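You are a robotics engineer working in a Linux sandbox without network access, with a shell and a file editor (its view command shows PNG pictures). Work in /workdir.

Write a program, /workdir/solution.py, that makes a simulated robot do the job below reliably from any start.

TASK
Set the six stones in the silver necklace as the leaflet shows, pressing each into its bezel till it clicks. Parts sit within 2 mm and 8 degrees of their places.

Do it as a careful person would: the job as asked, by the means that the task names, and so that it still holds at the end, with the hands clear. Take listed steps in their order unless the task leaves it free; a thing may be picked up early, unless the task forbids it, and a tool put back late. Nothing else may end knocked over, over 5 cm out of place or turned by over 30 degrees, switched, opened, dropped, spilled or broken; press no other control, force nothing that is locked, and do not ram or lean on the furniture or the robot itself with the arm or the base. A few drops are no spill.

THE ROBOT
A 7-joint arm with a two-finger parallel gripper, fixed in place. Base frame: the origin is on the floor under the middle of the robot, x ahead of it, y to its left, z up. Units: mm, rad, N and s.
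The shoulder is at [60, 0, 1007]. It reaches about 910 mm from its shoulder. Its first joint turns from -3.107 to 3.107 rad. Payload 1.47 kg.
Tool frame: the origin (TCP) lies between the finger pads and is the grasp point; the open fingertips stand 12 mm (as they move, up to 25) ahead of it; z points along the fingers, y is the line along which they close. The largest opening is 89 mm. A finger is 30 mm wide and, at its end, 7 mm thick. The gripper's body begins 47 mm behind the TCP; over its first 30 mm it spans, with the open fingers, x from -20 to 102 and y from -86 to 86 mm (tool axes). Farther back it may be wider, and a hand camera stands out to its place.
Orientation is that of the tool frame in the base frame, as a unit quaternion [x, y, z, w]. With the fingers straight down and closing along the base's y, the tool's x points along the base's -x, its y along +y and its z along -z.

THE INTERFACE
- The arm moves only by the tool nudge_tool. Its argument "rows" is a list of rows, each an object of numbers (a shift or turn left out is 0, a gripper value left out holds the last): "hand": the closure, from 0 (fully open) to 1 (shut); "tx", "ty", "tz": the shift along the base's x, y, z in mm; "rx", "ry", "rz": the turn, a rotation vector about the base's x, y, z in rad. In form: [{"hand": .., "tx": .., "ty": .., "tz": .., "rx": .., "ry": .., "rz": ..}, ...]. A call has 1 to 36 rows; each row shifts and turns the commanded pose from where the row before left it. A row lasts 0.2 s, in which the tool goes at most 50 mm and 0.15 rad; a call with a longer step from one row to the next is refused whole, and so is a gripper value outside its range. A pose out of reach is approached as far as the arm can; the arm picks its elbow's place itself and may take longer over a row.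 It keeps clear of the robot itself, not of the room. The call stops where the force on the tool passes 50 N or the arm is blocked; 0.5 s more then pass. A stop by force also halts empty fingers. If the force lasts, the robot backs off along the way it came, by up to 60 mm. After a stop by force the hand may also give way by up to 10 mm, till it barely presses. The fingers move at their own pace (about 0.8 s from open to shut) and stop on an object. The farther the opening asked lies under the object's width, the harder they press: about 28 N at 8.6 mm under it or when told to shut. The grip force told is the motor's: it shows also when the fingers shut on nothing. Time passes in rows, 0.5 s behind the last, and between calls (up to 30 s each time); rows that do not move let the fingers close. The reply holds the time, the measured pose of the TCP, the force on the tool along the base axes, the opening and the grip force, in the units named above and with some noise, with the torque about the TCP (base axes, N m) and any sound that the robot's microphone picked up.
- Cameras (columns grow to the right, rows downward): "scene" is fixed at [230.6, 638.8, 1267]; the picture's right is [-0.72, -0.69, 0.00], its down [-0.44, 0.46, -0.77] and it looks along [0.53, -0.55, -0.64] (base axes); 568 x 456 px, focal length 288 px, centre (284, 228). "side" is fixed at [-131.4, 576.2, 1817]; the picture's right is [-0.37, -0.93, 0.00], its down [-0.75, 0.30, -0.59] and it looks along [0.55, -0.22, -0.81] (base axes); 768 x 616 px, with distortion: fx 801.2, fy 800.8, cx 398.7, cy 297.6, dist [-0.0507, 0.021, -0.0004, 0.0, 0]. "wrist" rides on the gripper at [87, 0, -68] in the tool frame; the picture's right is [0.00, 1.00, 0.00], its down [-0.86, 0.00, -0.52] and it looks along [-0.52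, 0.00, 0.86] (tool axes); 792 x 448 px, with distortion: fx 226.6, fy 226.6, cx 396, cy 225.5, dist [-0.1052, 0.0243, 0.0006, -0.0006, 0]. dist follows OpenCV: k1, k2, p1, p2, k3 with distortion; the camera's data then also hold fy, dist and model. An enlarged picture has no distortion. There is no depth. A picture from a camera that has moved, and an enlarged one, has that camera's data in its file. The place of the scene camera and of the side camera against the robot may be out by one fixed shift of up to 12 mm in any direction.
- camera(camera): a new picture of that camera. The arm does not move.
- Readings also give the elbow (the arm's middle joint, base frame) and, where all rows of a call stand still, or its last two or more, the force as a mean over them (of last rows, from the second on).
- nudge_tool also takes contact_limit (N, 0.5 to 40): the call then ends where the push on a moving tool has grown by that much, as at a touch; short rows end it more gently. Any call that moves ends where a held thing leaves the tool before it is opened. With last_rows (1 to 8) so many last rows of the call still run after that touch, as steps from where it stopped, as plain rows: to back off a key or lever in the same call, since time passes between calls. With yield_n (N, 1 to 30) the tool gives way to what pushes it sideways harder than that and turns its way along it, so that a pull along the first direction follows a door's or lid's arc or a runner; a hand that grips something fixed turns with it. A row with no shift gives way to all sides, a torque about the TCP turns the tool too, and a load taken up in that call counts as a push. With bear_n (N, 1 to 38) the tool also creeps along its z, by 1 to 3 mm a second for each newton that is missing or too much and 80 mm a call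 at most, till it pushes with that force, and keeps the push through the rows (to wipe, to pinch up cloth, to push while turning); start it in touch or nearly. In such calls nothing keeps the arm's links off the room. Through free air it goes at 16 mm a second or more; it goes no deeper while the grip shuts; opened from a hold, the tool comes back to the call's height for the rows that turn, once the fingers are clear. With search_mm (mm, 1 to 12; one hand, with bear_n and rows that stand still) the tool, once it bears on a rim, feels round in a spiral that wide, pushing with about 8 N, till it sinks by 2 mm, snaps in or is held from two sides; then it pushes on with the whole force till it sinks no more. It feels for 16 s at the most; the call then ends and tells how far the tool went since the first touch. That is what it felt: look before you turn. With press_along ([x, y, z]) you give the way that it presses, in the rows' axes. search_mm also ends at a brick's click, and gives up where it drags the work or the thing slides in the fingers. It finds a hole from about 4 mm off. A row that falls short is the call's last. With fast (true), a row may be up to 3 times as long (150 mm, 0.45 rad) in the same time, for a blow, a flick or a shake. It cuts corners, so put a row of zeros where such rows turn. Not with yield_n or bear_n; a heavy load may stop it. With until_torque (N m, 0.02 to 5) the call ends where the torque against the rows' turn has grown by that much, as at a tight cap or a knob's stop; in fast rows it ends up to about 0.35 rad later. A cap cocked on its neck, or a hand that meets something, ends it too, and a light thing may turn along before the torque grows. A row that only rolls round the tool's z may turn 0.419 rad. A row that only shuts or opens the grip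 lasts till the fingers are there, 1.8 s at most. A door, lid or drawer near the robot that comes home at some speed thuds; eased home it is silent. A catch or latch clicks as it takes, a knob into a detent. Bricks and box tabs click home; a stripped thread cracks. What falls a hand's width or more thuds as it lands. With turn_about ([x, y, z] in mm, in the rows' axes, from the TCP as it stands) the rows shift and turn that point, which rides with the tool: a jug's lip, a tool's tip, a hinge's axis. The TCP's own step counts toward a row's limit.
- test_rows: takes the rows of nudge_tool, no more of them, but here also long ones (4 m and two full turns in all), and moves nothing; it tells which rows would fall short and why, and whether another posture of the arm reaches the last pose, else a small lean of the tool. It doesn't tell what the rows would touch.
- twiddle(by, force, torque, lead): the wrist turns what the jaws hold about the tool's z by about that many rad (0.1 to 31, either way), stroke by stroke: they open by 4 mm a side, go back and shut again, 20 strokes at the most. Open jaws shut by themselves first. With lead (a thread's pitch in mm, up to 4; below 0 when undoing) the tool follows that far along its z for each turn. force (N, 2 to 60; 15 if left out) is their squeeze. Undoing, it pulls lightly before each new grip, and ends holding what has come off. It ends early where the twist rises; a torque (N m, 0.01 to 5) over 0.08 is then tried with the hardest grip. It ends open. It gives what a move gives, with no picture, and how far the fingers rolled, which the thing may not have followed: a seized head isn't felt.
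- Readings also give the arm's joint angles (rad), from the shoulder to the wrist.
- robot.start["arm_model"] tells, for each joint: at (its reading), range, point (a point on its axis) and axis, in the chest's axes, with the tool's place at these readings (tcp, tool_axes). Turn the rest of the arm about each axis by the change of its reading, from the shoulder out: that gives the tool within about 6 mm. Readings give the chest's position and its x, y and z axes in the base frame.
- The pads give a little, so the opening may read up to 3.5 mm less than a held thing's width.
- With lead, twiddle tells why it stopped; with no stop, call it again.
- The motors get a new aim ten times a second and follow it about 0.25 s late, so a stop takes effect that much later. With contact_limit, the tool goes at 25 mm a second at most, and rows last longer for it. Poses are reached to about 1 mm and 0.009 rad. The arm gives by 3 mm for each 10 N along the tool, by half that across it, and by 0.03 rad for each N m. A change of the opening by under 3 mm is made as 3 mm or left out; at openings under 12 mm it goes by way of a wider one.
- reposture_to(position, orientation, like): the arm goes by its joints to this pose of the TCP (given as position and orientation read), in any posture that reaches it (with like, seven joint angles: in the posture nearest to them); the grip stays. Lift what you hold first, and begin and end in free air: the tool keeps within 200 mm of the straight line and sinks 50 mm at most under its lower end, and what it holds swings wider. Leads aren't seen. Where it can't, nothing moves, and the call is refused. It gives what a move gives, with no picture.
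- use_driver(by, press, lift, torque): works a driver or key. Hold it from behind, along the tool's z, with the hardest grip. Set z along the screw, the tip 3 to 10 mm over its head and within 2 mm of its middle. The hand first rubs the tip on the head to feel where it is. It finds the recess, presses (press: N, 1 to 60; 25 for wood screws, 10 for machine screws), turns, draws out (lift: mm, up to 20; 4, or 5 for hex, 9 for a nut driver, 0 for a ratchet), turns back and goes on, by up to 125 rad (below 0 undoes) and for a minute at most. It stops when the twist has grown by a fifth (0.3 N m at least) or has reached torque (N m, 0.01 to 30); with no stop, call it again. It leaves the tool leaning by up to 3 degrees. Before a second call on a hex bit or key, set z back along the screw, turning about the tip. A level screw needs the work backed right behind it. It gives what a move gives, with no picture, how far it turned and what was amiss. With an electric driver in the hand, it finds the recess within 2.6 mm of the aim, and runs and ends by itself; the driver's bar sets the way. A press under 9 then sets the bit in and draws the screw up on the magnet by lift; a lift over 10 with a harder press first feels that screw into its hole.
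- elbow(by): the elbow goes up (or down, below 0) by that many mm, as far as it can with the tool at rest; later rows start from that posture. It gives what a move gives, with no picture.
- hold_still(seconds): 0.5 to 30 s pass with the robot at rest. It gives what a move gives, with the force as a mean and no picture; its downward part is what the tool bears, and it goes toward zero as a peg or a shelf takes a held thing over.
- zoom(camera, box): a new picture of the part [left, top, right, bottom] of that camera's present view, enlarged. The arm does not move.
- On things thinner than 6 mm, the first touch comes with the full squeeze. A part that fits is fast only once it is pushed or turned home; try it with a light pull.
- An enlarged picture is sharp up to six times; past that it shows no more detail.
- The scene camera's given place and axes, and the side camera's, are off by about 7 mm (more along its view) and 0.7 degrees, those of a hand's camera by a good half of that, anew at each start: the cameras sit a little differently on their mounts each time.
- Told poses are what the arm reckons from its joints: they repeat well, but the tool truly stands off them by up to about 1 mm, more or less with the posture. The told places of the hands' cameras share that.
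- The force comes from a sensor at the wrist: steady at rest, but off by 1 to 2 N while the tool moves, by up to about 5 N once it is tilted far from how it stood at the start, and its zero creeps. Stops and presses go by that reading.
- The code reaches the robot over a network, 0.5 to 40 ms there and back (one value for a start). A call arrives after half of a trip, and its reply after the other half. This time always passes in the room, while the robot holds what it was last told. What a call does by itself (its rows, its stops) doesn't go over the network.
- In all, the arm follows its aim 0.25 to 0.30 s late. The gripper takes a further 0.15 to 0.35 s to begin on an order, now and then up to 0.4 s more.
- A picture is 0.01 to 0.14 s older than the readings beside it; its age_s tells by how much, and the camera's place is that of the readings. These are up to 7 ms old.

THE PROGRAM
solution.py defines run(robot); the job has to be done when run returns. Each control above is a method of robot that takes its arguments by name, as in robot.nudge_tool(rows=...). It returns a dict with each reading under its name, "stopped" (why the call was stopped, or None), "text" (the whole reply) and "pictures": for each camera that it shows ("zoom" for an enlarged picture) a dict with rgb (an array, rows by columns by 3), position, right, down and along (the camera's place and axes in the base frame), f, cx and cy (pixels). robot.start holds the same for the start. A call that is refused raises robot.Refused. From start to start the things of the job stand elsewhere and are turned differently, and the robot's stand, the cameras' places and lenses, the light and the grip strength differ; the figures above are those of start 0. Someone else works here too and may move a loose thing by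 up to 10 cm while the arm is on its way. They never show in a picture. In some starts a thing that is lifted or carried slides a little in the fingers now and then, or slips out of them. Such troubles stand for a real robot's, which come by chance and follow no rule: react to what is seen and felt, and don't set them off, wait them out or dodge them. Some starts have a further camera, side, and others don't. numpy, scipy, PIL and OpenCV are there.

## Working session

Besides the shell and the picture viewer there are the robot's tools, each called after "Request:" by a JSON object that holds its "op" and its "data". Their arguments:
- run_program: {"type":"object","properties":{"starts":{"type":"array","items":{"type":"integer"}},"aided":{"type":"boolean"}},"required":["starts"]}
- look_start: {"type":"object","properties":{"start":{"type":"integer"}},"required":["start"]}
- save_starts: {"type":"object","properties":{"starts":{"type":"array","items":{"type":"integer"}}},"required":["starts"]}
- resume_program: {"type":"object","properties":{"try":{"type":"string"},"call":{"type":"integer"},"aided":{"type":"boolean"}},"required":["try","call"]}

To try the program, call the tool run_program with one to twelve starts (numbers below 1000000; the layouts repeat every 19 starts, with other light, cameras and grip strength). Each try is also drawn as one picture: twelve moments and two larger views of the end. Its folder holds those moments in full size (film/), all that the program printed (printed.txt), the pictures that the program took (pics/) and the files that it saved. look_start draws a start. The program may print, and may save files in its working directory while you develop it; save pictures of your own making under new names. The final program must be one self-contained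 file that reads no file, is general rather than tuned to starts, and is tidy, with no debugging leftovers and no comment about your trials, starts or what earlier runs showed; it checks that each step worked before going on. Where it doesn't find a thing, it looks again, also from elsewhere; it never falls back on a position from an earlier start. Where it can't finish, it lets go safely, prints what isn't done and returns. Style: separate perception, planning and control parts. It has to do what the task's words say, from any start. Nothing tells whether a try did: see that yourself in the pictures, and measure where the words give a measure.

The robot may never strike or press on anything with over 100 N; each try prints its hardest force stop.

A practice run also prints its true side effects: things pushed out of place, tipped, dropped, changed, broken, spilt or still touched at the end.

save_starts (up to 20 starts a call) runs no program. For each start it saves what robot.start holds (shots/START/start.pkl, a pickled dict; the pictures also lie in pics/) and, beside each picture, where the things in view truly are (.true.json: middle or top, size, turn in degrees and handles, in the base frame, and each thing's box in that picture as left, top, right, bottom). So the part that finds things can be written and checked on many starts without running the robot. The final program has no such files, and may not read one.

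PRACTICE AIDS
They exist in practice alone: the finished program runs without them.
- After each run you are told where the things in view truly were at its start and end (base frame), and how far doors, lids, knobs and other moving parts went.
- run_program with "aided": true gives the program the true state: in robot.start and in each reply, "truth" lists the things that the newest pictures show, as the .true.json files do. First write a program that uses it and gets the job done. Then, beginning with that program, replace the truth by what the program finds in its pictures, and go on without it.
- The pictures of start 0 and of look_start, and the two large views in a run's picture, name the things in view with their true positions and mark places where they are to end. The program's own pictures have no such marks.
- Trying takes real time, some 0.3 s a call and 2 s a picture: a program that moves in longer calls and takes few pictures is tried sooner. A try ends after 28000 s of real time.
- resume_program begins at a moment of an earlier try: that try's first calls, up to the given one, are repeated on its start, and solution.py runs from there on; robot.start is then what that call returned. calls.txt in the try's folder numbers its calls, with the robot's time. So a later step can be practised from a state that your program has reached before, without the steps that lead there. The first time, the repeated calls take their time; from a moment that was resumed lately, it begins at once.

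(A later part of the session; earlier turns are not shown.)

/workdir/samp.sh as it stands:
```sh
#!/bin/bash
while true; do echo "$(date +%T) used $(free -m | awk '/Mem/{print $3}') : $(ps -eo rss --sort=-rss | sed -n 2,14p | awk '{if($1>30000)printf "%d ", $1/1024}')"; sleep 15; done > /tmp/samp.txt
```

Request:
{"op": "run_program", "data": {"starts": [399,400,401,402,405,406,407,409,411,412,416,417], "aided": true}}

```text
start 399: the program ran to its end; ended at 686 s after 426 calls; force stops 0; side effects: none; picture: runs/025_start399/film.png
truly, at the start (base frame, mm): setting block middle [507.0, 462.0, 744.0], turned 68.0 degrees; blue oval stone middle [761.0, 320.0, 736.0], turned 120.0 degrees; red teardrop stone middle [656.0, 217.0, 746.0], turned 137.0 degrees; green square stone middle [668.0, 353.0, 746.0], turned -93.0 degrees; yellow round stone middle [532.0, 217.0, 738.0], turned -49.0 degrees; green square stone middle [618.0, 192.0, 746.0], turned -157.0 degrees; yellow round stone middle [598.0, 231.0, 746.0], turned 100.0 degrees; yellow duster middle [253.0, 482.0, 742.0], its own corners [[292.0, 586.0, 739.0], [320.0, 519.0, 737.0], [243.0, 374.0, 731.0], [136.0, 461.0, 731.0]], 40% lying open; folded teal t-shirt middle [122.0, 754.0, 760.0], turned -44.0 degrees; folded teal t-shirt middle [121.0, 760.0, 740.0], turned -46.0 degrees; pink flannel middle [411.0, 662.0, 749.0], its own corners [[420.0, 644.0, 731.0], [497.0, 620.0, 731.0], [484.0, 668.0, 749.0], [314.0, 650.0, 731.0]], 23% lying open
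truly, at the end (base frame, mm): setting block middle [507.0, 462.0, 744.0], turned 68.0 degrees; blue oval stone middle [521.0, 456.0, 760.0], turned 68.0 degrees; red teardrop stone middle [556.0, 442.0, 760.0], turned 67.0 degrees; green square stone middle [500.0, 425.0, 760.0], turned -112.0 degrees; yellow round stone middle [519.0, 524.0, 760.0], turned 136.0 degrees; green square stone middle [527.0, 493.0, 760.0], turned 158.0 degrees; yellow round stone middle [473.0, 409.0, 760.0], turned 93.0 degrees; pink flannel middle [411.0, 662.0, 749.0], its own corners [[420.0, 644.0, 731.0], [497.0, 620.0, 731.0], [484.0, 668.0, 749.0], [314.0, 650.0, 731.0]], 23% lying open; necklace leaflet middle [789.0, 562.0, 863.0], turned -46.0 degrees; yellow duster middle [253.0, 482.0, 742.0], its own corners [[292.0, 586.0, 739.0], [320.0, 519.0, 737.0], [243.0, 374.0, 731.0], [136.0, 461.0, 731.0]], 40% lying open; stone pad middle [653.0, 268.0, 735.0], turned -47.0 degrees; dusting brush middle [779.0, 226.0, 773.0], turned -45.0 degrees

start 400: the program ran to its end; ended at 877 s after 548 calls; force stops 0; side effects: none; picture: runs/025_start400/film.png
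truly, at the start (base frame, mm): setting block middle [505.0, 352.0, 744.0], turned -44.0 degrees; blue oval stone middle [745.0, 196.0, 743.0], turned 95.0 degrees; red teardrop stone middle [751.0, 282.0, 736.0], turned -146.0 degrees; green square stone middle [661.0, 318.0, 736.0], turned 137.0 degrees; yellow round stone middle [620.0, 276.0, 736.0], turned 73.0 degrees; green square stone middle [566.0, 159.0, 736.0], turned 1.0 degrees; yellow round stone middle [681.0, 124.0, 736.0], turned -39.0 degrees; yellow duster middle [253.0, 411.0, 742.0], its own corners [[292.0, 515.0, 739.0], [320.0, 448.0, 737.0], [243.0, 303.0, 731.0], [136.0, 390.0, 731.0]], 40% lying open; polish bottle middle [680.0, 56.0, 769.0], turned -45.0 degrees; stone pad middle [668.0, 212.0, 735.0], turned -49.0 degrees; rouge stick middle [729.0, 105.0, 762.0], turned -45.0 degrees
truly, at the end (base frame, mm): setting block middle [505.0, 352.0, 744.0], turned -44.0 degrees; blue oval stone middle [494.0, 341.0, 760.0], turned 137.0 degrees; red teardrop stone middle [468.0, 314.0, 760.0], turned -44.0 degrees; green square stone middle [526.0, 321.0, 760.0], turned 137.0 degrees; yellow round stone middle [468.0, 403.0, 760.0], turned 73.0 degrees; green square stone middle [473.0, 372.0, 760.0], turned -44.0 degrees; yellow round stone middle [557.0, 318.0, 760.0], turned 81.0 degrees; stone pad middle [668.0, 212.0, 735.0], turned -49.0 degrees; necklace leaflet middle [759.0, 512.0, 863.0], turned -52.0 degrees; dusting brush middle [779.0, 155.0, 773.0], turned -45.0 degrees; rouge stick middle [729.0, 105.0, 762.0], turned -45.0 degrees; polish bottle middle [680.0, 56.0, 769.0], turned -45.0 degrees; pink flannel middle [411.0, 591.0, 749.0], its own corners [[420.0,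 573.0, 731.0], [497.0, 550.0, 731.0], [484.0, 597.0, 749.0], [314.0, 579.0, 731.0]], 23% lying open; yellow duster middle [253.0, 411.0, 742.0], its own corners [[292.0, 515.0, 739.0], [320.0, 448.0, 737.0], [243.0, 303.0, 731.0], [136.0, 390.0, 731.0]], 40% lying open

start 401: the program ran to its end; ended at 1294 s after 857 calls; force stops 0; side effects: none; picture: runs/025_start401/film.png
truly, at the start (base frame, mm): setting block middle [386.0, 402.0, 744.0], turned -159.0 degrees; blue oval stone middle [649.0, 275.0, 741.0], turned 73.0 degrees; red teardrop stone middle [567.0, 181.0, 740.0], turned 170.0 degrees; green square stone middle [524.0, 356.0, 736.0], turned -74.0 degrees; yellow round stone middle [535.0, 270.0, 746.0], turned -71.0 degrees; green square stone middle [447.0, 296.0, 739.0], turned -149.0 degrees; yellow round stone middle [548.0, 145.0, 736.0], turned -52.0 degrees; polish bottle middle [573.0, 91.0, 769.0], turned -45.0 degrees; rouge stick middle [623.0, 141.0, 762.0], turned -45.0 degrees; dusting brush middle [672.0, 190.0, 773.0], turned -45.0 degrees; care kit tray middle [719.0, 43.0, 744.0], turned -45.0 degrees; stone pad middle [544.0, 255.0, 735.0], turned -42.0 degrees
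truly, at the end (base frame, mm): setting block middle [386.0, 402.0, 744.0], turned -159.0 degrees; blue oval stone middle [380.0, 417.0, 760.0], turned 22.0 degrees; red teardrop stone middle [367.0, 452.0, 760.0], turned -159.0 degrees; green square stone middle [349.0, 396.0, 760.0], turned -159.0 degrees; yellow round stone middle [448.0, 414.0, 760.0], turned -88.0 degrees; green square stone middle [418.0, 422.0, 760.0], turned -159.0 degrees; yellow round stone middle [333.0, 369.0, 760.0], turned -49.0 degrees; yellow duster middle [147.0, 447.0, 742.0], its own corners [[186.0, 551.0, 739.0], [214.0, 484.0, 737.0], [137.0, 338.0, 731.0], [30.0, 425.0, 731.0]], 40% lying open; stone pad middle [544.0, 255.0, 735.0], turned -42.0 degrees; pink flannel middle [305.0, 626.0, 749.0], its own corners [[314.0, 608.0, 731.0], [391.0, 585.0, 731.0], [378.0, 632.0, 749.0], [208.0, 614.0, 731.0]], 23% lying open; necklace leaflet middle [673.0, 527.0, 863.0], turned -42.0 degrees; polish bottle middle [573.0, 91.0, 769.0], turned -45.0 degrees; rouge stick middle [623.0, 141.0, 762.0], turned -45.0 degrees

start 402: the program ran to its end; ended at 1051 s after 653 calls; force stops 0; side effects: none; picture: runs/025_start402/film.png
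truly, at the start (base frame, mm): setting block middle [43.0, 514.0, 744.0], turned -82.0 degrees; blue oval stone middle [197.0, 626.0, 736.0], turned -168.0 degrees; red teardrop stone middle [187.0, 487.0, 746.0], turned 150.0 degrees; green square stone middle [281.0, 405.0, 736.0], turned -41.0 degrees; yellow round stone middle [196.0, 549.0, 746.0], turned -63.0 degrees; green square stone middle [257.0, 399.0, 736.0], turned -21.0 degrees; yellow round stone middle [271.0, 480.0, 746.0], turned 5.0 degrees; polish bottle middle [341.0, 420.0, 769.0], turned 0.0 degrees; rouge stick middle [341.0, 490.0, 762.0], turned 0.0 degrees; stone pad middle [234.0, 513.0, 735.0], turned 1.0 degrees; dusting brush middle [341.0, 560.0, 773.0], turned 0.0 degrees; care kit tray middle [478.0, 489.0, 744.0], turned 0.0 degrees
truly, at the end (base frame, mm): setting block middle [43.0, 514.0, 744.0], turned -82.0 degrees; blue oval stone middle [27.0, 512.0, 760.0], turned 100.0 degrees; red teardrop stone middle [-9.0, 507.0, 760.0], turned -81.0 degrees; green square stone middle [40.0, 477.0, 760.0], turned -83.0 degrees; yellow round stone middle [46.0, 577.0, 760.0], turned -57.0 degrees; green square stone middle [31.0, 550.0, 760.0], turned -82.0 degrees; yellow round stone middle [62.0, 455.0, 760.0], turned 11.0 degrees; stone pad middle [234.0, 513.0, 735.0], turned 1.0 degrees; polish bottle middle [341.0, 420.0, 769.0], turned 0.0 degrees; rouge stick middle [341.0, 490.0, 762.0], turned 0.0 degrees; dusting brush middle [341.0, 560.0, 773.0], turned 0.0 degrees; yellow duster middle [-212.0, 370.0, 742.0], its own corners [[-258.0, 471.0, 739.0], [-190.0, 443.0, 737.0], [-142.0, 286.0, 731.0], [-279.0, 272.0, 731.0]], 40% lying open; necklace leaflet middle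 [47.0, 810.0, 863.0], turned -5.0 degrees; pink flannel middle [-227.0, 609.0, 749.0], its own corners [[-208.0, 602.0, 731.0], [-137.0, 640.0, 731.0], [-180.0, 664.0, 749.0], [-287.0, 532.0, 731.0]], 23% lying open

start 405: the program ran to its end; ended at 687 s after 425 calls; force stops 0; side effects: none; picture: runs/025_start405/film.png
truly, at the start (base frame, mm): setting block middle [554.0, 47.0, 744.0], turned 25.0 degrees; blue oval stone middle [603.0, -235.0, 736.0], turned 175.0 degrees; red teardrop stone middle [608.0, -120.0, 736.0], turned 12.0 degrees; green square stone middle [596.0, -172.0, 736.0], turned 52.0 degrees; yellow round stone middle [475.0, -174.0, 746.0], turned -24.0 degrees; green square stone middle [435.0, -270.0, 739.0], turned 165.0 degrees; yellow round stone middle [473.0, -98.0, 736.0], turned -153.0 degrees; yellow duster middle [370.0, 262.0, 742.0], its own corners [[471.0, 308.0, 739.0], [443.0, 241.0, 737.0], [286.0, 193.0, 731.0], [272.0, 329.0, 731.0]], 40% lying open; stone pad middle [482.0, -171.0, 735.0], turned -89.0 degrees; pink flannel middle [609.0, 277.0, 749.0], its own corners [[602.0, 258.0, 731.0], [640.0, 188.0, 731.0], [664.0, 230.0, 749.0], [531.0, 338.0, 731.0]], 23% lying open
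truly, at the end (base frame, mm): setting block middle [554.0, 47.0, 744.0], turned 25.0 degrees; blue oval stone middle [561.0, 33.0, 760.0], turned -154.0 degrees; red teardrop stone middle [577.0, -1.0, 760.0], turned 25.0 degrees; green square stone middle [524.0, 25.0, 760.0], turned 26.0 degrees; yellow round stone middle [606.0, 84.0, 760.0], turned -17.0 degrees; green square stone middle [591.0, 56.0, 760.0], turned -64.0 degrees; yellow round stone middle [494.0, 31.0, 760.0], turned -145.0 degrees; necklace leaflet middle [815.0, -73.0, 863.0], turned -89.0 degrees; pink flannel middle [609.0, 277.0, 749.0], its own corners [[602.0, 258.0, 731.0], [640.0, 188.0, 731.0], [664.0, 230.0, 749.0], [531.0, 338.0, 731.0]], 23% lying open; stone pad middle [482.0, -171.0, 735.0], turned -89.0 degrees; yellow duster middle [370.0, 262.0, 742.0], its own corners [[471.0, 308.0, 739.0], [443.0, 241.0, 737.0], [286.0, 193.0, 731.0], [272.0, 329.0, 731.0]], 40% lying open

start 406: the program ran to its end; ended at 710 s after 420 calls; force stops 0; side effects: none; picture: runs/025_start406/film.png
truly, at the start (base frame, mm): setting block middle [489.0, 104.0, 744.0], turned -100.0 degrees; blue oval stone middle [505.0, -75.0, 746.0], turned 3.0 degrees; red teardrop stone middle [437.0, -54.0, 741.0], turned -122.0 degrees; green square stone middle [574.0, -138.0, 746.0], turned -136.0 degrees; yellow round stone middle [447.0, -212.0, 738.0], turned 111.0 degrees; green square stone middle [499.0, -206.0, 736.0], turned -61.0 degrees; yellow round stone middle [595.0, -181.0, 736.0], turned 26.0 degrees; polish bottle middle [420.0, -241.0, 769.0], turned -90.0 degrees; rouge stick middle [490.0, -241.0, 762.0], turned -90.0 degrees; dusting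 brush middle [560.0, -241.0, 773.0], turned -90.0 degrees; care kit tray middle [489.0, -378.0, 744.0], turned -90.0 degrees; stone pad middle [503.0, -125.0, 735.0], turned -94.0 degrees
truly, at the end (base frame, mm): setting block middle [489.0, 105.0, 744.0], turned -100.0 degrees; blue oval stone middle [474.0, 107.0, 760.0], turned 81.0 degrees; red teardrop stone middle [437.0, 113.0, 760.0], turned -99.0 degrees; green square stone middle [476.0, 69.0, 760.0], turned -100.0 degrees; yellow round stone middle [490.0, 42.0, 760.0], turned 65.0 degrees; green square stone middle [488.0, 142.0, 760.0], turned -9.0 degrees; yellow round stone middle [511.0, 164.0, 760.0], turned 30.0 degrees; stone pad middle [503.0, -125.0, 735.0], turned -94.0 degrees; necklace leaflet middle [792.0, 51.0, 863.0], turned -86.0 degrees; rouge stick middle [490.0, -241.0, 762.0], turned -90.0 degrees; dusting brush middle [560.0, -241.0, 773.0], turned -90.0 degrees; polish bottle middle [420.0, -241.0, 769.0], turned -90.0 degrees; yellow duster middle [370.0, 312.0, 742.0], its own corners [[471.0, 358.0, 739.0], [443.0, 291.0, 737.0], [286.0, 243.0, 731.0], [272.0, 379.0, 731.0]], 40% lying open; pink flannel middle [609.0, 327.0, 749.0], its own corners [[602.0, 308.0, 731.0], [640.0, 237.0, 731.0], [664.0, 280.0, 749.0], [532.0, 387.0, 731.0]], 23% lying open

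start 407: the program ran to its end; ended at 802 s after 492 calls; force stops 0; side effects: none; picture: runs/025_start407/film.png
truly, at the start (base frame, mm): setting block middle [388.0, -108.0, 744.0], turned -78.0 degrees; blue oval stone middle [547.0, -358.0, 742.0], turned 119.0 degrees; red teardrop stone middle [418.0, -301.0, 746.0], turned 165.0 degrees; green square stone middle [433.0, -384.0, 740.0], turned 45.0 degrees; yellow round stone middle [456.0, -345.0, 746.0], turned -86.0 degrees; green square stone middle [395.0, -404.0, 736.0], turned 62.0 degrees; yellow round stone middle [496.0, -360.0, 746.0], turned 7.0 degrees; pink flannel middle [559.0, 127.0, 749.0], its own corners [[552.0, 108.0, 731.0], [590.0, 38.0, 731.0], [614.0, 80.0, 749.0], [482.0, 188.0, 731.0]], 23% lying open; yellow duster middle [320.0, 112.0, 742.0], its own corners [[421.0, 158.0, 739.0], [393.0, 91.0, 737.0], [236.0, 43.0, 731.0], [222.0, 179.0, 731.0]], 40% lying open; stone pad middle [453.0, -317.0, 735.0], turned -86.0 degrees; necklace leaflet middle [761.0, -161.0, 863.0], turned -90.0 degrees; dusting brush middle [510.0, -441.0, 773.0], turned -90.0 degrees; rouge stick middle [440.0, -441.0, 762.0], turned -90.0 degrees; polish bottle middle [370.0, -441.0, 769.0], turned -90.0 degrees
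truly, at the end (base frame, mm): setting block middle [388.0, -108.0, 744.0], turned -78.0 degrees; blue oval stone middle [372.0, -112.0, 760.0], turned 102.0 degrees; red teardrop stone middle [336.0, -120.0, 760.0], turned -77.0 degrees; green square stone middle [372.0, -74.0, 760.0], turned 12.0 degrees; yellow round stone middle [385.0, -46.0, 760.0], turned -79.0 degrees; green square stone middle [388.0, -146.0, 760.0], turned -78.0 degrees; yellow round stone middle [412.0, -166.0, 760.0], turned -1.0 degrees; stone pad middle [453.0, -317.0, 735.0], turned -86.0 degrees; polish bottle middle [370.0, -441.0, 769.0], turned -90.0 degrees; rouge stick middle [440.0, -441.0, 762.0], turned -90.0 degrees; dusting brush middle [510.0, -441.0, 773.0], turned -90.0 degrees; necklace leaflet middle [761.0, -161.0, 863.0], turned -90.0 degrees; yellow duster middle [320.0, 112.0, 742.0], its own corners [[421.0, 158.0, 739.0], [393.0, 91.0, 737.0], [236.0, 43.0, 731.0], [222.0, 179.0, 731.0]], 40% lying open; pink flannel middle [559.0, 127.0, 749.0], its own corners [[552.0, 108.0, 731.0], [590.0, 38.0, 731.0], [614.0, 80.0, 749.0], [482.0, 188.0, 731.0]], 23% lying open

start 409: the program ran to its end; ended at 692 s after 421 calls; force stops 0; side effects: none; picture: runs/025_start409/film.png
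truly, at the start (base frame, mm): setting block middle [442.0, 422.0, 744.0], turned -138.0 degrees; blue oval stone middle [634.0, 222.0, 746.0], turned 6.0 degrees; red teardrop stone middle [526.0, 253.0, 736.0], turned -43.0 degrees; green square stone middle [540.0, 189.0, 746.0], turned -42.0 degrees; yellow round stone middle [661.0, 340.0, 738.0], turned 31.0 degrees; green square stone middle [599.0, 105.0, 736.0], turned 132.0 degrees; yellow round stone middle [622.0, 176.0, 746.0], turned 23.0 degrees; polish bottle middle [644.0, 91.0, 769.0], turned -45.0 degrees; rouge stick middle [694.0, 141.0, 762.0], turned -45.0 degrees; care kit tray middle [790.0, 43.0, 744.0], turned -45.0 degrees; stone pad middle [610.0, 231.0, 735.0], turned -39.0 degrees
truly, at the end (base frame, mm): setting block middle [442.0, 422.0, 744.0], turned -138.0 degrees; blue oval stone middle [431.0, 434.0, 760.0], turned 43.0 degrees; red teardrop stone middle [406.0, 461.0, 760.0], turned -136.0 degrees; green square stone middle [464.0, 452.0, 760.0], turned -137.0 degrees; yellow round stone middle [496.0, 455.0, 760.0], turned -68.0 degrees; green square stone middle [410.0, 403.0, 760.0], turned -138.0 degrees; yellow round stone middle [404.0, 372.0, 760.0], turned 21.0 degrees; yellow duster middle [218.0, 447.0, 742.0], its own corners [[257.0, 551.0, 739.0], [285.0, 484.0, 737.0], [208.0, 338.0, 731.0], [101.0, 425.0, 731.0]], 40% lying open; pink flannel middle [376.0, 626.0, 749.0], its own corners [[385.0, 608.0, 731.0], [461.0, 585.0, 731.0], [449.0, 632.0, 749.0], [279.0, 614.0, 731.0]], 23% lying open; necklace leaflet middle [698.0, 481.0, 863.0], turned -48.0 degrees; stone pad middle [610.0, 231.0, 735.0], turned -39.0 degrees; polish bottle middle [644.0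, 91.0, 769.0], turned -45.0 degrees; rouge stick middle [694.0, 141.0, 762.0], turned -45.0 degrees; dusting brush middle [743.0, 190.0, 773.0], turned -45.0 degrees

start 411: the program ran to its end; ended at 839 s after 550 calls; force stops 0; side effects: none; picture: runs/025_start411/film.png
truly, at the start (base frame, mm): setting block middle [359.0, 457.0, 744.0], turned -63.0 degrees; blue oval stone middle [574.0, 280.0, 742.0], turned -124.0 degrees; red teardrop stone middle [444.0, 351.0, 736.0], turned 148.0 degrees; green square stone middle [551.0, 414.0, 736.0], turned 6.0 degrees; yellow round stone middle [409.0, 246.0, 736.0], turned -2.0 degrees; green square stone middle [441.0, 293.0, 746.0], turned -17.0 degrees; yellow round stone middle [501.0, 338.0, 746.0], turned -99.0 degrees; polish bottle middle [538.0, 127.0, 769.0], turned -45.0 degrees; rouge stick middle [588.0, 176.0, 762.0], turned -45.0 degrees; stone pad middle [508.0, 299.0, 735.0], turned -42.0 degrees; dusting brush middle [637.0, 226.0, 773.0], turned -45.0 degrees; care kit tray middle [684.0, 78.0, 744.0], turned -45.0 degrees
truly, at the end (base frame, mm): setting block middle [359.0, 457.0, 744.0], turned -63.0 degrees; blue oval stone middle [344.0, 450.0, 760.0], turned -62.0 degrees; red teardrop stone middle [311.0, 433.0, 760.0], turned -63.0 degrees; green square stone middle [336.0, 486.0, 760.0], turned -154.0 degrees; yellow round stone middle [397.0, 407.0, 760.0], turned 5.0 degrees; green square stone middle [369.0, 421.0, 760.0], turned 26.0 degrees; yellow round stone middle [341.0, 517.0, 760.0], turned -88.0 degrees; stone pad middle [508.0, 299.0, 735.0], turned -42.0 degrees; necklace leaflet middle [651.0, 574.0, 863.0], turned -43.0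 degrees; dusting brush middle [639.0, 227.0, 773.0], turned -44.0 degrees; pink flannel middle [270.0, 662.0, 749.0], its own corners [[279.0, 644.0, 731.0], [355.0, 620.0, 731.0], [342.0, 668.0, 749.0], [173.0, 650.0, 731.0]], 23% lying open; rouge stick middle [588.0, 176.0, 762.0], turned -45.0 degrees; yellow duster middle [111.0, 482.0, 742.0], its own corners [[151.0, 586.0, 739.0], [179.0, 519.0, 737.0], [101.0, 374.0, 731.0], [-5.0, 461.0, 731.0]], 40% lying open; polish bottle middle [538.0, 127.0, 769.0], turned -45.0 degrees

start 412: the program ran to its end; ended at 660 s after 426 calls; force stops 0; side effects: none; picture: runs/025_start412/film.png
truly, at the start (base frame, mm): setting block middle [537.0, 403.0, 744.0], turned -75.0 degrees; blue oval stone middle [666.0, 220.0, 746.0], turned 52.0 degrees; red teardrop stone middle [540.0, 182.0, 736.0], turned 43.0 degrees; green square stone middle [653.0, 109.0, 736.0], turned -148.0 degrees; yellow round stone middle [622.0, 257.0, 746.0], turned -51.0 degrees; green square stone middle [707.0, 315.0, 736.0], turned -42.0 degrees; yellow round stone middle [593.0, 212.0, 746.0], turned 118.0 degrees; yellow duster middle [253.0, 411.0, 742.0], its own corners [[292.0, 515.0, 739.0], [320.0, 448.0, 737.0], [243.0, 303.0, 731.0], [136.0, 390.0, 731.0]], 40% lying open; stone pad middle [651.0, 212.0, 735.0], turned -44.0 degrees
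truly, at the end (base frame, mm): setting block middle [537.0, 403.0, 744.0], turned -75.0 degrees; blue oval stone middle [521.0, 399.0, 760.0], turned 105.0 degrees; red teardrop stone middle [486.0, 390.0, 760.0], turned -75.0 degrees; green square stone middle [539.0, 366.0, 760.0], turned -166.0 degrees; yellow round stone middle [532.0, 466.0, 760.0], turned -53.0 degrees; green square stone middle [520.0, 437.0, 760.0], turned 105.0 degrees; yellow round stone middle [563.0, 346.0, 760.0], turned 121.0 degrees; necklace leaflet middle [765.0, 535.0, 863.0], turned -48.0 degrees; stone pad middle [653.0, 216.0, 735.0], turned -43.0 degrees; dusting brush middle [779.0, 155.0, 773.0], turned -45.0 degrees; rouge stick middle [729.0, 105.0, 762.0], turned -45.0 degrees; pink flannel middle [411.0, 591.0, 749.0], its own corners [[420.0, 573.0, 731.0], [497.0, 550.0, 731.0], [484.0, 597.0, 749.0], [314.0, 579.0, 731.0]], 23% lying open; polish bottle middle [680.0, 56.0, 769.0], turned -45.0 degrees

start 416: the program ran to its end; ended at 763 s after 465 calls; force stops 0; side effects: none; picture: runs/025_start416/film.png
truly, at the start (base frame, mm): setting block middle [357.0, 376.0, 744.0], turned -27.0 degrees; blue oval stone middle [578.0, 179.0, 742.0], turned -56.0 degrees; red teardrop stone middle [455.0, 242.0, 742.0], turned -124.0 degrees; green square stone middle [562.0, 303.0, 746.0], turned -76.0 degrees; yellow round stone middle [531.0, 159.0, 746.0], turned 76.0 degrees; green square stone middle [520.0, 256.0, 746.0], turned -73.0 degrees; yellow round stone middle [631.0, 205.0, 737.0], turned -129.0 degrees; yellow duster middle [147.0, 447.0, 742.0], its own corners [[186.0, 551.0, 739.0], [214.0, 484.0, 737.0], [137.0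, 338.0, 731.0], [30.0, 425.0, 731.0]], 40% lying open; pink flannel middle [305.0, 626.0, 749.0], its own corners [[314.0, 608.0, 731.0], [391.0, 585.0, 731.0], [378.0, 632.0, 749.0], [208.0, 614.0, 731.0]], 23% lying open; folded teal t-shirt middle [15.0, 719.0, 760.0], turned -44.0 degrees; necklace leaflet middle [598.0, 589.0, 863.0], turned -39.0 degrees; folded teal t-shirt middle [15.0, 724.0, 740.0], turned -46.0 degrees; stone pad middle [543.0, 232.0, 735.0], turned -50.0 degrees
truly, at the end (base frame, mm): setting block middle [357.0, 376.0, 744.0], turned -27.0 degrees; blue oval stone middle [350.0, 362.0, 760.0], turned -26.0 degrees; red teardrop stone middle [333.0, 329.0, 760.0], turned -26.0 degrees; green square stone middle [386.0, 353.0, 760.0], turned -117.0 degrees; yellow round stone middle [417.0, 359.0, 760.0], turned 101.0 degrees; green square stone middle [320.0, 386.0, 760.0], turned -116.0 degrees; yellow round stone middle [306.0, 414.0, 760.0], turned 131.0 degrees; stone pad middle [543.0, 232.0, 735.0], turned -50.0 degrees; necklace leaflet middle [598.0, 589.0, 863.0], turned -39.0 degrees; dusting brush middle [672.0, 190.0, 773.0], turned -45.0 degrees; rouge stick middle [623.0, 141.0, 762.0], turned -45.0 degrees; pink flannel middle [305.0, 626.0, 749.0], its own corners [[314.0, 608.0, 731.0], [391.0, 585.0, 731.0], [378.0, 632.0, 749.0], [208.0, 614.0, 731.0]], 23% lying open; yellow duster middle [147.0, 447.0, 742.0], its own corners [[186.0, 551.0, 739.0], [214.0, 484.0, 737.0], [137.0, 338.0, 731.0], [30.0, 425.0, 731.0]], 40% lying open; polish bottle middle [573.0, 91.0, 769.0], turned -45.0 degrees

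start 417: the program ran to its end; ended at 704 s after 457 calls; force stops 0; side effects: none; picture: runs/025_start417/film.png
truly, at the start (base frame, mm): setting block middle [380.0, 539.0, 744.0], turned 26.0 degrees; blue oval stone middle [400.0, 341.0, 746.0], turned -7.0 degrees; red teardrop stone middle [482.0, 250.0, 736.0], turned 145.0 degrees; green square stone middle [568.0, 345.0, 736.0], turned 57.0 degrees; yellow round stone middle [431.0, 308.0, 746.0], turned -167.0 degrees; green square stone middle [534.0, 294.0, 736.0], turned -6.0 degrees; yellow round stone middle [433.0, 369.0, 746.0], turned -132.0 degrees; polish bottle middle [538.0, 197.0, 769.0], turned -45.0 degrees; rouge stick middle [588.0, 247.0, 762.0], turned -45.0 degrees; stone pad middle [469.0, 362.0, 735.0], turned -46.0 degrees; dusting brush middle [637.0, 296.0, 773.0], turned -45.0 degrees; care kit tray middle [684.0, 149.0, 744.0], turned -45.0 degrees
truly, at the end (base frame, mm): setting block middle [380.0, 539.0, 744.0], turned 26.0 degrees; blue oval stone middle [387.0, 524.0, 760.0], turned 25.0 degrees; red teardrop stone middle [403.0, 491.0, 760.0], turned 26.0 degrees; green square stone middle [350.0, 516.0, 760.0], turned 26.0 degrees; yellow round stone middle [430.0, 576.0, 760.0], turned -177.0 degrees; green square stone middle [416.0, 548.0, 760.0], turned -64.0 degrees; yellow round stone middle [319.0, 522.0, 760.0], turned -126.0 degrees; necklace leaflet middle [674.0, 614.0, 863.0], turned -48.0 degrees; pink flannel middle [270.0, 732.0, 749.0], its own corners [[279.0, 714.0, 731.0], [355.0, 691.0, 731.0], [342.0, 738.0, 749.0], [173.0, 720.0, 731.0]], 23% lying open; stone pad middle [469.0, 362.0, 735.0], turned -46.0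 degrees; yellow duster middle [111.0, 553.0, 742.0], its own corners [[151.0, 657.0, 739.0], [179.0, 590.0, 737.0], [101.0, 444.0, 731.0], [-5.0, 531.0, 731.0]], 40% lying open; dusting brush middle [637.0, 296.0, 773.0], turned -45.0 degrees; rouge stick middle [588.0, 247.0, 762.0], turned -45.0 degrees
```

```bash
cd /workdir && tail -8 runs/024_start127/printed.txt | cut -c1-260; tail -5 runs/024_start127/calls.txt; ls runs/024_start127/pics | tail -4; dmesg 2>/dev/null | grep -i -E "oom|killed process|out of mem" | cut -c1-260 | tail -5; ls -la --time-style=full-iso runs/024_*/printed.txt | awk '{print $7,$9}' | cut -c1-8,19-; ps -eo pid,cmd | grep samp | head -3
```

```text
[ 338  609s] hover_over inner right (540.1,367.0,783.8 spin 112 pitch 0) w 18.1 
[ 339  612s] lower short 3.00 off [0.83 0.73] STOP 
[ 340  627s] feel_for_hole at (539.7,366.8,783.7 spin 112 pitch 0) w 18.1 it sank and bears again, or is h 
[ 345  636s] lower short -0.35 off [1.25 0.49] STOP 
[ 346  639s]     ~ nudge_tool heard snap stop 
[ 346  639s] bear_down 20 z 790.3 F [-7.0, -5.4, 19.0] 
[ 348  642s] lower short -1.35 off [0.65 0.29] STOP 
[ 349  644s] press inner right HOME=True {} ========= 
363 550.1 s zoom
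364 550.1 s test_rows
365 555.1 s nudge_tool
366 555.1 s camera
367 555.1 s zoom
407_wrist.json
407_wrist.png
408_zoom.json
408_zoom.png
19:39:38 runs/024_start114/printed.txt
19:42:43 runs/024_start116/printed.txt
19:42:41 runs/024_start117/printed.txt
19:43:14 runs/024_start118/printed.txt
19:41:11 runs/024_start119/printed.txt
19:41:46 runs/024_start121/printed.txt
19:43:18 runs/024_start122/printed.txt
19:42:27 runs/024_start126/printed.txt
19:37:01 runs/024_start127/printed.txt
19:41:23 runs/024_start128/printed.txt
19:42:46 runs/024_start131/printed.txt
19:42:03 runs/024_start132/printed.txt
 8191 grep samp
```

```bash
cd /workdir && grep -l "did not close" runs/025_*/printed.txt; grep -h -B5 -A0 "did not close" runs/025_*/printed.txt | grep -E "choose|grasp|fit_stone|lower" | cut -c1-200; echo; grep -E "choose|press|^[a-z]|push" runs/025_start401/printed.txt | sed -E 's/held \[[^]]*\]//; s/grip \([^ ]* /(/' | cut -c1-135
```

```text
runs/025_start399/printed.txt
runs/025_start401/printed.txt
runs/025_start411/printed.txt
[  69  149s] choose cost 2.54/0.0 grip (754.2,309.6,760.4 spin -144 pitch -21) w 30.0/42.0 held [-2.58  0.   27.27] -> (524.1,273.4,757.3 spin 89 pitch 62) tilt 96 fall -2.8 
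[  75  161s] lower short 0.15 off [0.01 0.25]  
[  77  164s] grasp want 30.0 got 22.4 force 2.8 j [0.407, 1.11, -0.068, 1.014, 0.41, 0.761, 2.217] 
[ 290  614s] choose cost 2.45/0.0 grip (372.4,390.7,784.5 spin 38 pitch -21) w 20.4/32.4 held [ 0.11  0.88 29.45] -> (393.5,214.2,756.7 spin 87 pitch 62) tilt 94 fall -1.6 
[ 294  619s] lower short 0.34 off [ 0.1  -0.11]  
[ 296  621s] grasp want 20.4 got 11.5 force 1.4 j [1.082, 0.571, -0.119, 1.778, -0.148, 1.105, -0.506] 
[ 143  288s] choose cost 2.06/0.0 grip (453.5,343.4,761.6 spin -74 pitch -21) w 27.1/39.1 held [-2.6  -0.02 28.11] -> (414.3,201.7,755.3 spin -105 pitch 62) tilt 96 fall -0.4 
[ 148  295s] lower short 0.42 off [0.27 0.54]  
[ 150  297s] grasp want 27.1 got 18.5 force 3.1 j [0.4, 0.581, 0.22, 1.885, 0.29, 0.85, 0.958] 

[  67  153s] choose cost 0.49/0.0 (spin 131 pitch 0) w 31.7/43.7  -> (428.4,154.2,759.8 spin 97 pitch -12) tilt 18 fall -2.3 
[ 101  221s] choose cost 0.05/0.0 (spin 19 pitch 0) w 23.0/35.0  -> (380.6,416.3,783.9 spin -31 pitch 0) tilt 0 fall -4.0 
[ 122  260s] press middle HOME=True {} ========= rss 294 peak 306 
[ 141  306s] choose cost 0.75/0.1 (spin -62 pitch 12) w 25.4/37.4  -> (430.1,153.2,759.7 spin -82 pitch 18) tilt 24 fall -1.1 
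red teardrop: the stone is no longer where it was
[ 166  354s] choose cost 0.75/0.2 (spin 117 pitch -12) w 25.3/37.3  -> (429.8,153.4,760.0 spin 98 pitch -25) tilt 17 fall -0.8 
[ 197  410s] choose cost 0.07/0.0 (spin 36 pitch 0) w 20.0/32.0  -> (365.3,454.8,784.1 spin 55 pitch 0) tilt 0 fall -4.0 
red teardrop: a move was cut short (stopped in row 15: the held thing left the tool; the commanded pose is now the measured one)
[ 263  540s] choose cost 0.15/0.0 (spin -126 pitch 0) w 20.0/32.0  -> (365.3,454.7,785.4 spin -125 pitch 0) tilt 2 fall -5.8 
red teardrop: the stone is no longer where it was
[ 290  614s] choose cost 2.45/0.0 (spin 38 pitch -21) w 20.4/32.4  -> (393.5,214.2,756.7 spin 87 pitch 62) tilt 94 fall -1.6 
red teardrop: the fingers did not close on the stone
[ 317  660s] choose cost 0.22/0.0 (spin -133 pitch 0) w 20.3/32.3  -> (369.5,444.1,784.1 spin -124 pitch 0) tilt 3 fall -4.5 
red teardrop: the stone is no longer where it was
[ 342  701s] choose cost 0.38/0.1 (spin 46 pitch 0) w 20.4/32.4  -> (369.5,444.1,783.9 spin 56 pitch 0) tilt 3 fall -4.6 
[ 362  744s] press pendant HOME=True {} ========= rss 299 peak 306 
[ 383  788s] choose cost 0.55/0.0 (spin -95 pitch 0) w 18.1/30.1  -> (375.3,247.2,757.4 spin -98 pitch 55) tilt 33 fall -0.7 
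[ 415  843s] choose cost 0.02/0.0 (spin 83 pitch 0) w 17.9/29.9  -> (417.9,421.5,784.0 spin 106 pitch 0) tilt 0 fall -4.0 
[ 435  875s] press inner left HOME=True {} ========= rss 301 peak 306 
[ 456  914s] choose cost 1.80/0.0 (spin 112 pitch -21) w 17.9/29.9  -> (391.8,224.2,756.3 spin 86 pitch 62) tilt 96 fall -1.2 
[ 493  968s] choose cost 0.41/0.0 (spin -99 pitch 55) w 17.9/29.9  -> (386.8,227.6,757.3 spin -95 pitch 0) tilt 35 fall -1.9 
[ 525 1015s] choose cost 0.03/0.0 (spin 84 pitch 0) w 17.9/29.9  -> (348.8,394.5,784.0 spin 12 pitch 0) tilt 0 fall -4.0 
[ 548 1062s] press inner right HOME=False {} ========= rss 303 peak 306 
[ 585 1123s] choose cost 0.72/0.0 (spin 9 pitch -12) w 18.4/30.4  -> (395.9,267.6,760.7 spin -99 pitch 0) tilt 9 fall -5.3 
green square: a move was cut short (stopped in row 5: the held thing left the tool; the commanded pose is now the measured one)
[ 615 1174s] choose cost 2.76/0.0 (spin 144 pitch 0) w 22.3/34.3  -> (392.3,219.6,756.0 spin 87 pitch 66) tilt 98 fall -2.1 
green square: the stone left the fingers
[ 646 1221s] choose cost 0.36/0.0 (spin -79 pitch 0) w 17.9/29.9  -> (388.5,225.6,754.0 spin 86 pitch 66) tilt 23 fall -0.1 
[ 683 1272s] choose cost 0.05/0.0 (spin -6 pitch 0) w 17.9/29.9  -> (349.1,395.1,784.0 spin 12 pitch 0) tilt 0 fall -4.0 
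[ 703 1297s] press inner right HOME=True {} ========= rss 307 peak 307 
[ 722 1325s] choose cost 0.02/0.0 (spin -78 pitch 0) w 16.0/28.0  -> (448.9,413.1,783.9 spin -86 pitch 0) tilt 0 fall -4.0 
yellow round: the stone is no longer where it was
[ 747 1355s] choose cost 0.00/0.0 (spin 104 pitch 0) w 16.0/28.0  -> (448.9,413.1,783.9 spin 94 pitch 0) tilt 0 fall -4.0 
[ 767 1381s] press outer left HOME=True {} ========= rss 308 peak 308 
[ 801 1432s] choose cost 0.01/0.0 (spin 116 pitch 0) w 16.0/28.0  -> (331.5,367.3,783.9 spin 88 pitch 0) tilt 0 fall -4.0 
[ 834 1473s] choose cost 0.02/0.0 (spin -80 pitch 0) w 16.0/28.0  -> (331.5,367.3,783.9 spin -92 pitch 0) tilt 0 fall -4.0 
[ 855 1507s] press outer right HOME=True {} ========= rss 310 peak 310 
```

View /workdir/runs/025_start401/film.png

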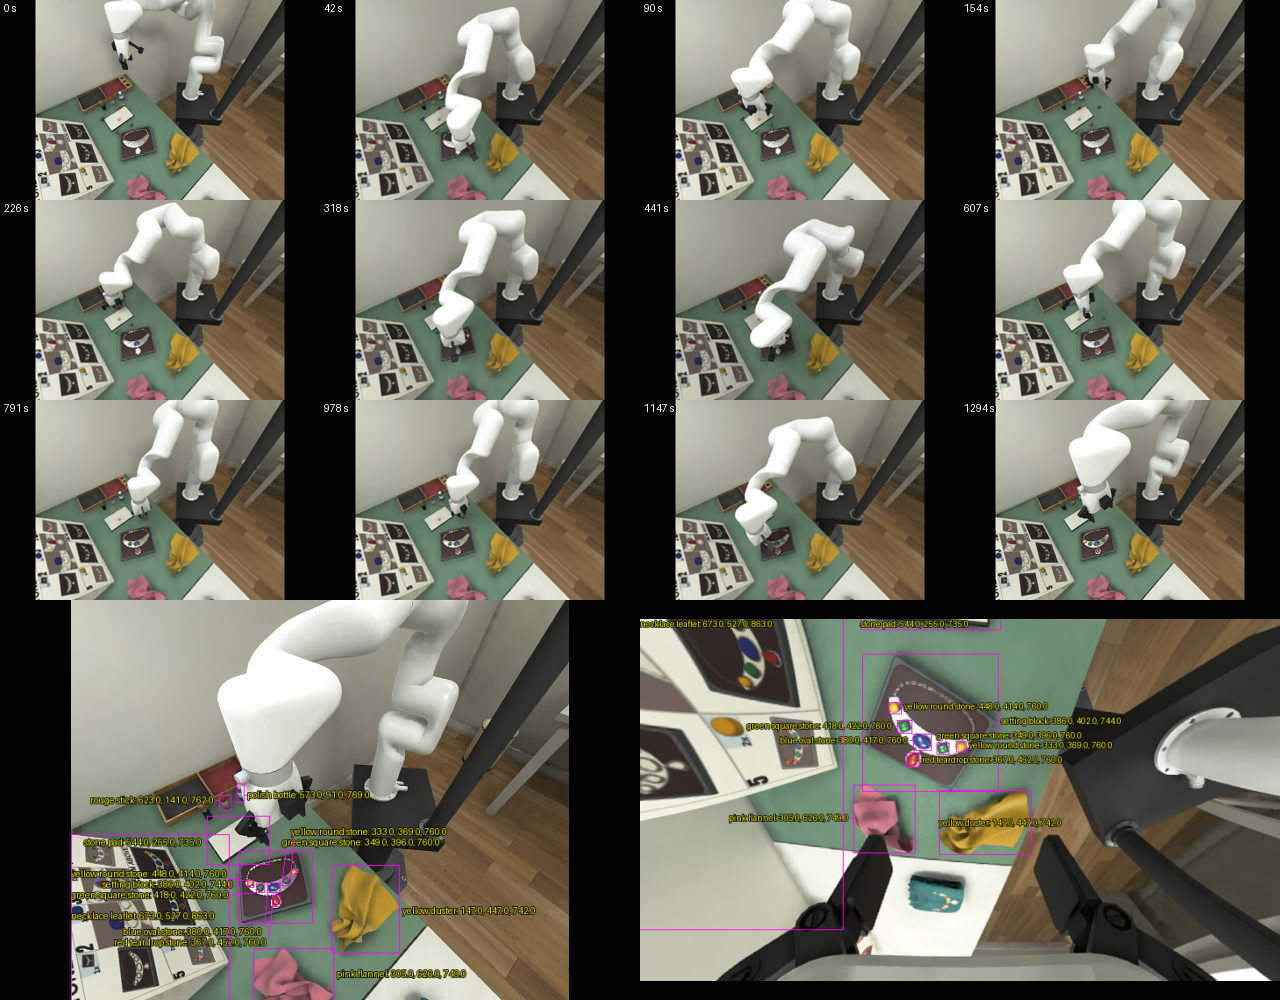

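```bash
cd /workdir && awk -F'[][ ]+' '($2>=520 && $2<=586) || ($2>=800 && $2<=835)' runs/025_start401/printed.txt | grep -v -E "update|_moves" | cut -c1-200; echo; grep -B12 -A6 "HOME=False" runs/024_start132/printed.txt | grep -v -E "update|_moves" | cut -c1-200
```

```text
[ 524 1012s] fit_stone n4 green square [384.   232.29 736.25] tilt 0 yaw 74.7 misfit 0.08 lead 9 | truth d=[ 0.   -0.71  0.25] tilt 0 yaw 165.0 
[ 525 1015s] choose cost 0.03/0.0 grip (384.0,232.3,759.4 spin 84 pitch 0) w 17.9/29.9 held [-0.   -0.   23.11] -> (348.8,394.5,784.0 spin 12 pitch 0) tilt 0 fall -4.0 
[ 530 1022s] lower short -0.46 off [0.2  0.41]  
[ 532 1024s] grasp want 17.9 got 18.0 force 25.0 j [0.319, 0.208, 0.286, 2.506, -0.14, 0.442, -1.367] 
[ 535 1029s] fit_block n1 d=[0.29 0.5  0.  ] dyaw -0.13 share 0.73 
[ 535 1029s] hover_over inner right (349.2,395.3,783.5 spin 12 pitch 0) w 18.0 
[ 536 1032s] lower short 3.40 off [0.23 0.1 ] STOP 
[ 537 1044s] feel_for_hole at (348.4,393.3,784.3 spin 13 pitch 1) w 18.0 it sank and bears again, or is h 
[ 542 1051s] lower short 1.85 off [0.14 0.73] STOP 
[ 543 1054s] bear_down 20 z 793.9 F [-6.6, -7.7, 21.1] 
[ 544 1056s] bear_down 27 z 793.8 F [-8.2, -8.4, 26.6] 
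[ 545 1058s] bear_down 34 z 793.8 F [-10.2, -11.6, 34.5] 
[ 547 1061s] lower short 1.75 off [ 0.04 -0.17] STOP 
[ 548 1062s] press inner right HOME=False {} ========= rss 303 peak 306 
[ 566 1090s] fit_stone n4 green square [347.97 392.44 763.43] tilt 21 yaw 21.1 misfit 0.20 lead 1 | truth d=[-0.03 -0.56  1.43] tilt 21 yaw 114.0 
[ 584 1119s] fit_stone n4 green square [348.12 392.49 763.44] tilt 21 yaw 20.8 misfit 0.18 lead 1 | truth d=[ 0.12 -0.51  1.44] tilt 21 yaw 114.0 
[ 585 1123s] choose cost 0.72/0.0 grip (347.1,390.4,787.6 spin 9 pitch -12) w 18.4/30.4 held [ 7.26  0.   23.12] -> (395.9,267.6,760.7 spin -99 pitch 0) tilt 9 fall -5.3 
[ 800 1421s] fit_block n4 d=[1.04 0.   0.  ] dyaw -0.26 share 0.28 
[ 800 1427s] fit_stone n4 yellow round [547.97 144.41 736.25] tilt 0 yaw -17.9 misfit 0.09 lead 9 | truth d=[-0.03 -0.59  0.25] tilt 0 yaw -52.0 
[ 801 1432s] choose cost 0.01/0.0 grip (548.0,144.4,759.3 spin 116 pitch 0) w 16.0/28.0 held [ 0.   -0.   23.04] -> (331.5,367.3,783.9 spin 88 pitch 0) tilt 0 fall -4.0 
[ 806 1438s] lower short -1.09 off [ 0.03 -0.11]  
[ 808 1440s] grasp want 16.0 got 16.1 force 22.8 j [0.199, 0.463, 0.089, 2.089, -0.072, 0.592, -1.967] 
[ 808 1440s] hover_over outer right None w 16.1 
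[ 812 1445s] lower short 0.10 off [ 0.09 -0.4 ] STOP 
[ 833 1465s] fit_block n4 d=[0.19 0.62 0.  ] dyaw -0.30 share 0.28 
[ 833 1470s] fit_stone n4 yellow round [548.52 260.73 746.25] tilt 0 yaw -6.6 misfit 0.08 lead 9 | truth d=[-0.48 -0.27  0.25] tilt 0 yaw -64.0 
[ 834 1473s] choose cost 0.02/0.0 grip (548.5,260.7,769.3 spin -80 pitch 0) w 16.0/28.0 held [ 0.    0.   23.04] -> (331.5,367.3,783.9 spin -92 pitch 0) tilt 0 fall -4.0 

[ 412  794s] choose cost 0.00/0.0 grip (432.4,370.3,768.9 spin 111 pitch 0) w 16.0/28.0 held [ 0.   -0.   23.04] -> (431.5,577.5,783.5 spin 104 pitch 0) tilt 0 fall -4.0 
[ 417  800s] lower short -0.04 off [ 0.25 -0.15]  
[ 419  802s] grasp want 16.0 got 16.0 force 23.9 j [0.66, 0.483, 0.127, 2.014, -0.106, 0.653, -1.869] 
[ 422  808s] fit_block n1 d=[-0.64  0.08  0.  ] dyaw -0.22 share 0.77 
[ 422  808s] hover_over outer right (431.2,577.3,783.5 spin 104 pitch 0) w 16.0 
[ 423  811s] lower short 3.10 off [-0.04  0.25] STOP 
[ 424  825s] feel_for_hole at (429.9,575.3,783.4 spin 104 pitch 0) w 16.0 it sank and bears again, or is h 
[ 429  833s] lower short 0.00 off [0.13 0.75] STOP 
[ 430  835s] bear_down 20 z 791.2 F [-5.0, -7.8, 20.0] 
[ 431  837s] bear_down 27 z 791.0 F [-7.4, -11.7, 27.0] 
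[ 432  839s] bear_down 34 z 790.8 F [-9.7, -15.2, 33.8] 
[ 434  842s] lower short 0.00 off [0.63 1.65] STOP 
[ 435  843s] press outer right HOME=False {} ========= 
[ 453  871s] fit_stone n4 yellow round [430.03 577.37 762.27] tilt 20 yaw 25.7 misfit 0.13 lead 1 | truth d=[0.03 1.37 1.27] tilt 0 yaw -126.0 
[ 457  878s] lower short -0.40 off [-0.07  0.55] STOP 
[ 458  881s]     ~ nudge_tool heard snap stop 
[ 458  881s] bear_down 20 z 790.4 F [-4.9, -7.0, 20.1] 
[ 460  884s] lower short -1.40 off [-0.27 -0.85] STOP 
```

```bash
cd /workdir && cat src/*.py > solution.py && cp -r src src_v5 && python3 chk.py; wc -l solution.py; awk 'length>120' solution.py | wc -l; grep -n -i -E "truth|pickle|open\(|debug|TODO|trial|start [0-9]|earlier run|import " solution.py | cut -c1-130; grep -n "print(" solution.py | cut -c1-120; python3 -c "
import importlib.util
s=importlib.util.spec_from_file_location('solution','solution.py'); m=importlib.util.module_from_spec(s)
import sys; sys.modules['solution']=m; s.loader.exec_module(m); print(m.run)"; rm -rf __pycache__; sed -i 's#/tmp/samp.txt#/workdir/samp.txt#' samp.sh; (setsid nohup bash ./samp.sh >/dev/null 2>&1 &); sleep 2; cat samp.txt; md5sum solution.py
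```

```text
undefined set()
[] 1978
1978 solution.py
0
6:import itertools
7:from contextlib import suppress
8:from dataclasses import dataclass, field
9:from functools import cached_property
11:import cv2
12:import numpy as np
13:from scipy import ndimage
14:from scipy.optimize import least_squares
15:from scipy.spatial.transform import Rotation
641:    """Moves each trial pose of a stone till it fits the silhouettes. Gives the poses and their misfits.
672:def trial_axes(cut):
694:    axes = trial_axes(cut)
1937:                print(f"{cut.name}: {mishap}")
1952:                print(f"Getting my bearings: {mishap}")
1973:        print(f"I cannot go on: {mishap}")
1976:        print(f"Not done: the {bezel.cut.name} stone is not set in the {bezel.name} bezel.")
1978:        print("All six stones are set.")
<function run at 0x7fe0be57fba0>
3ec1723eef99c576e7c3de8ffde695f0  solution.pycat: samp.txt: No such file or directory
```

```bash
cd /workdir && which setsid nohup; nohup bash samp.sh >/dev/null 2>&1 &
sleep 3; cat /workdir/samp.txt
```

```text
/bin/nohup
20:17:12 used 368 : 
which: no setsid in (/usr/local/sbin:/usr/local/bin:/usr/sbin:/usr/bin:/sbin:/bin)
```

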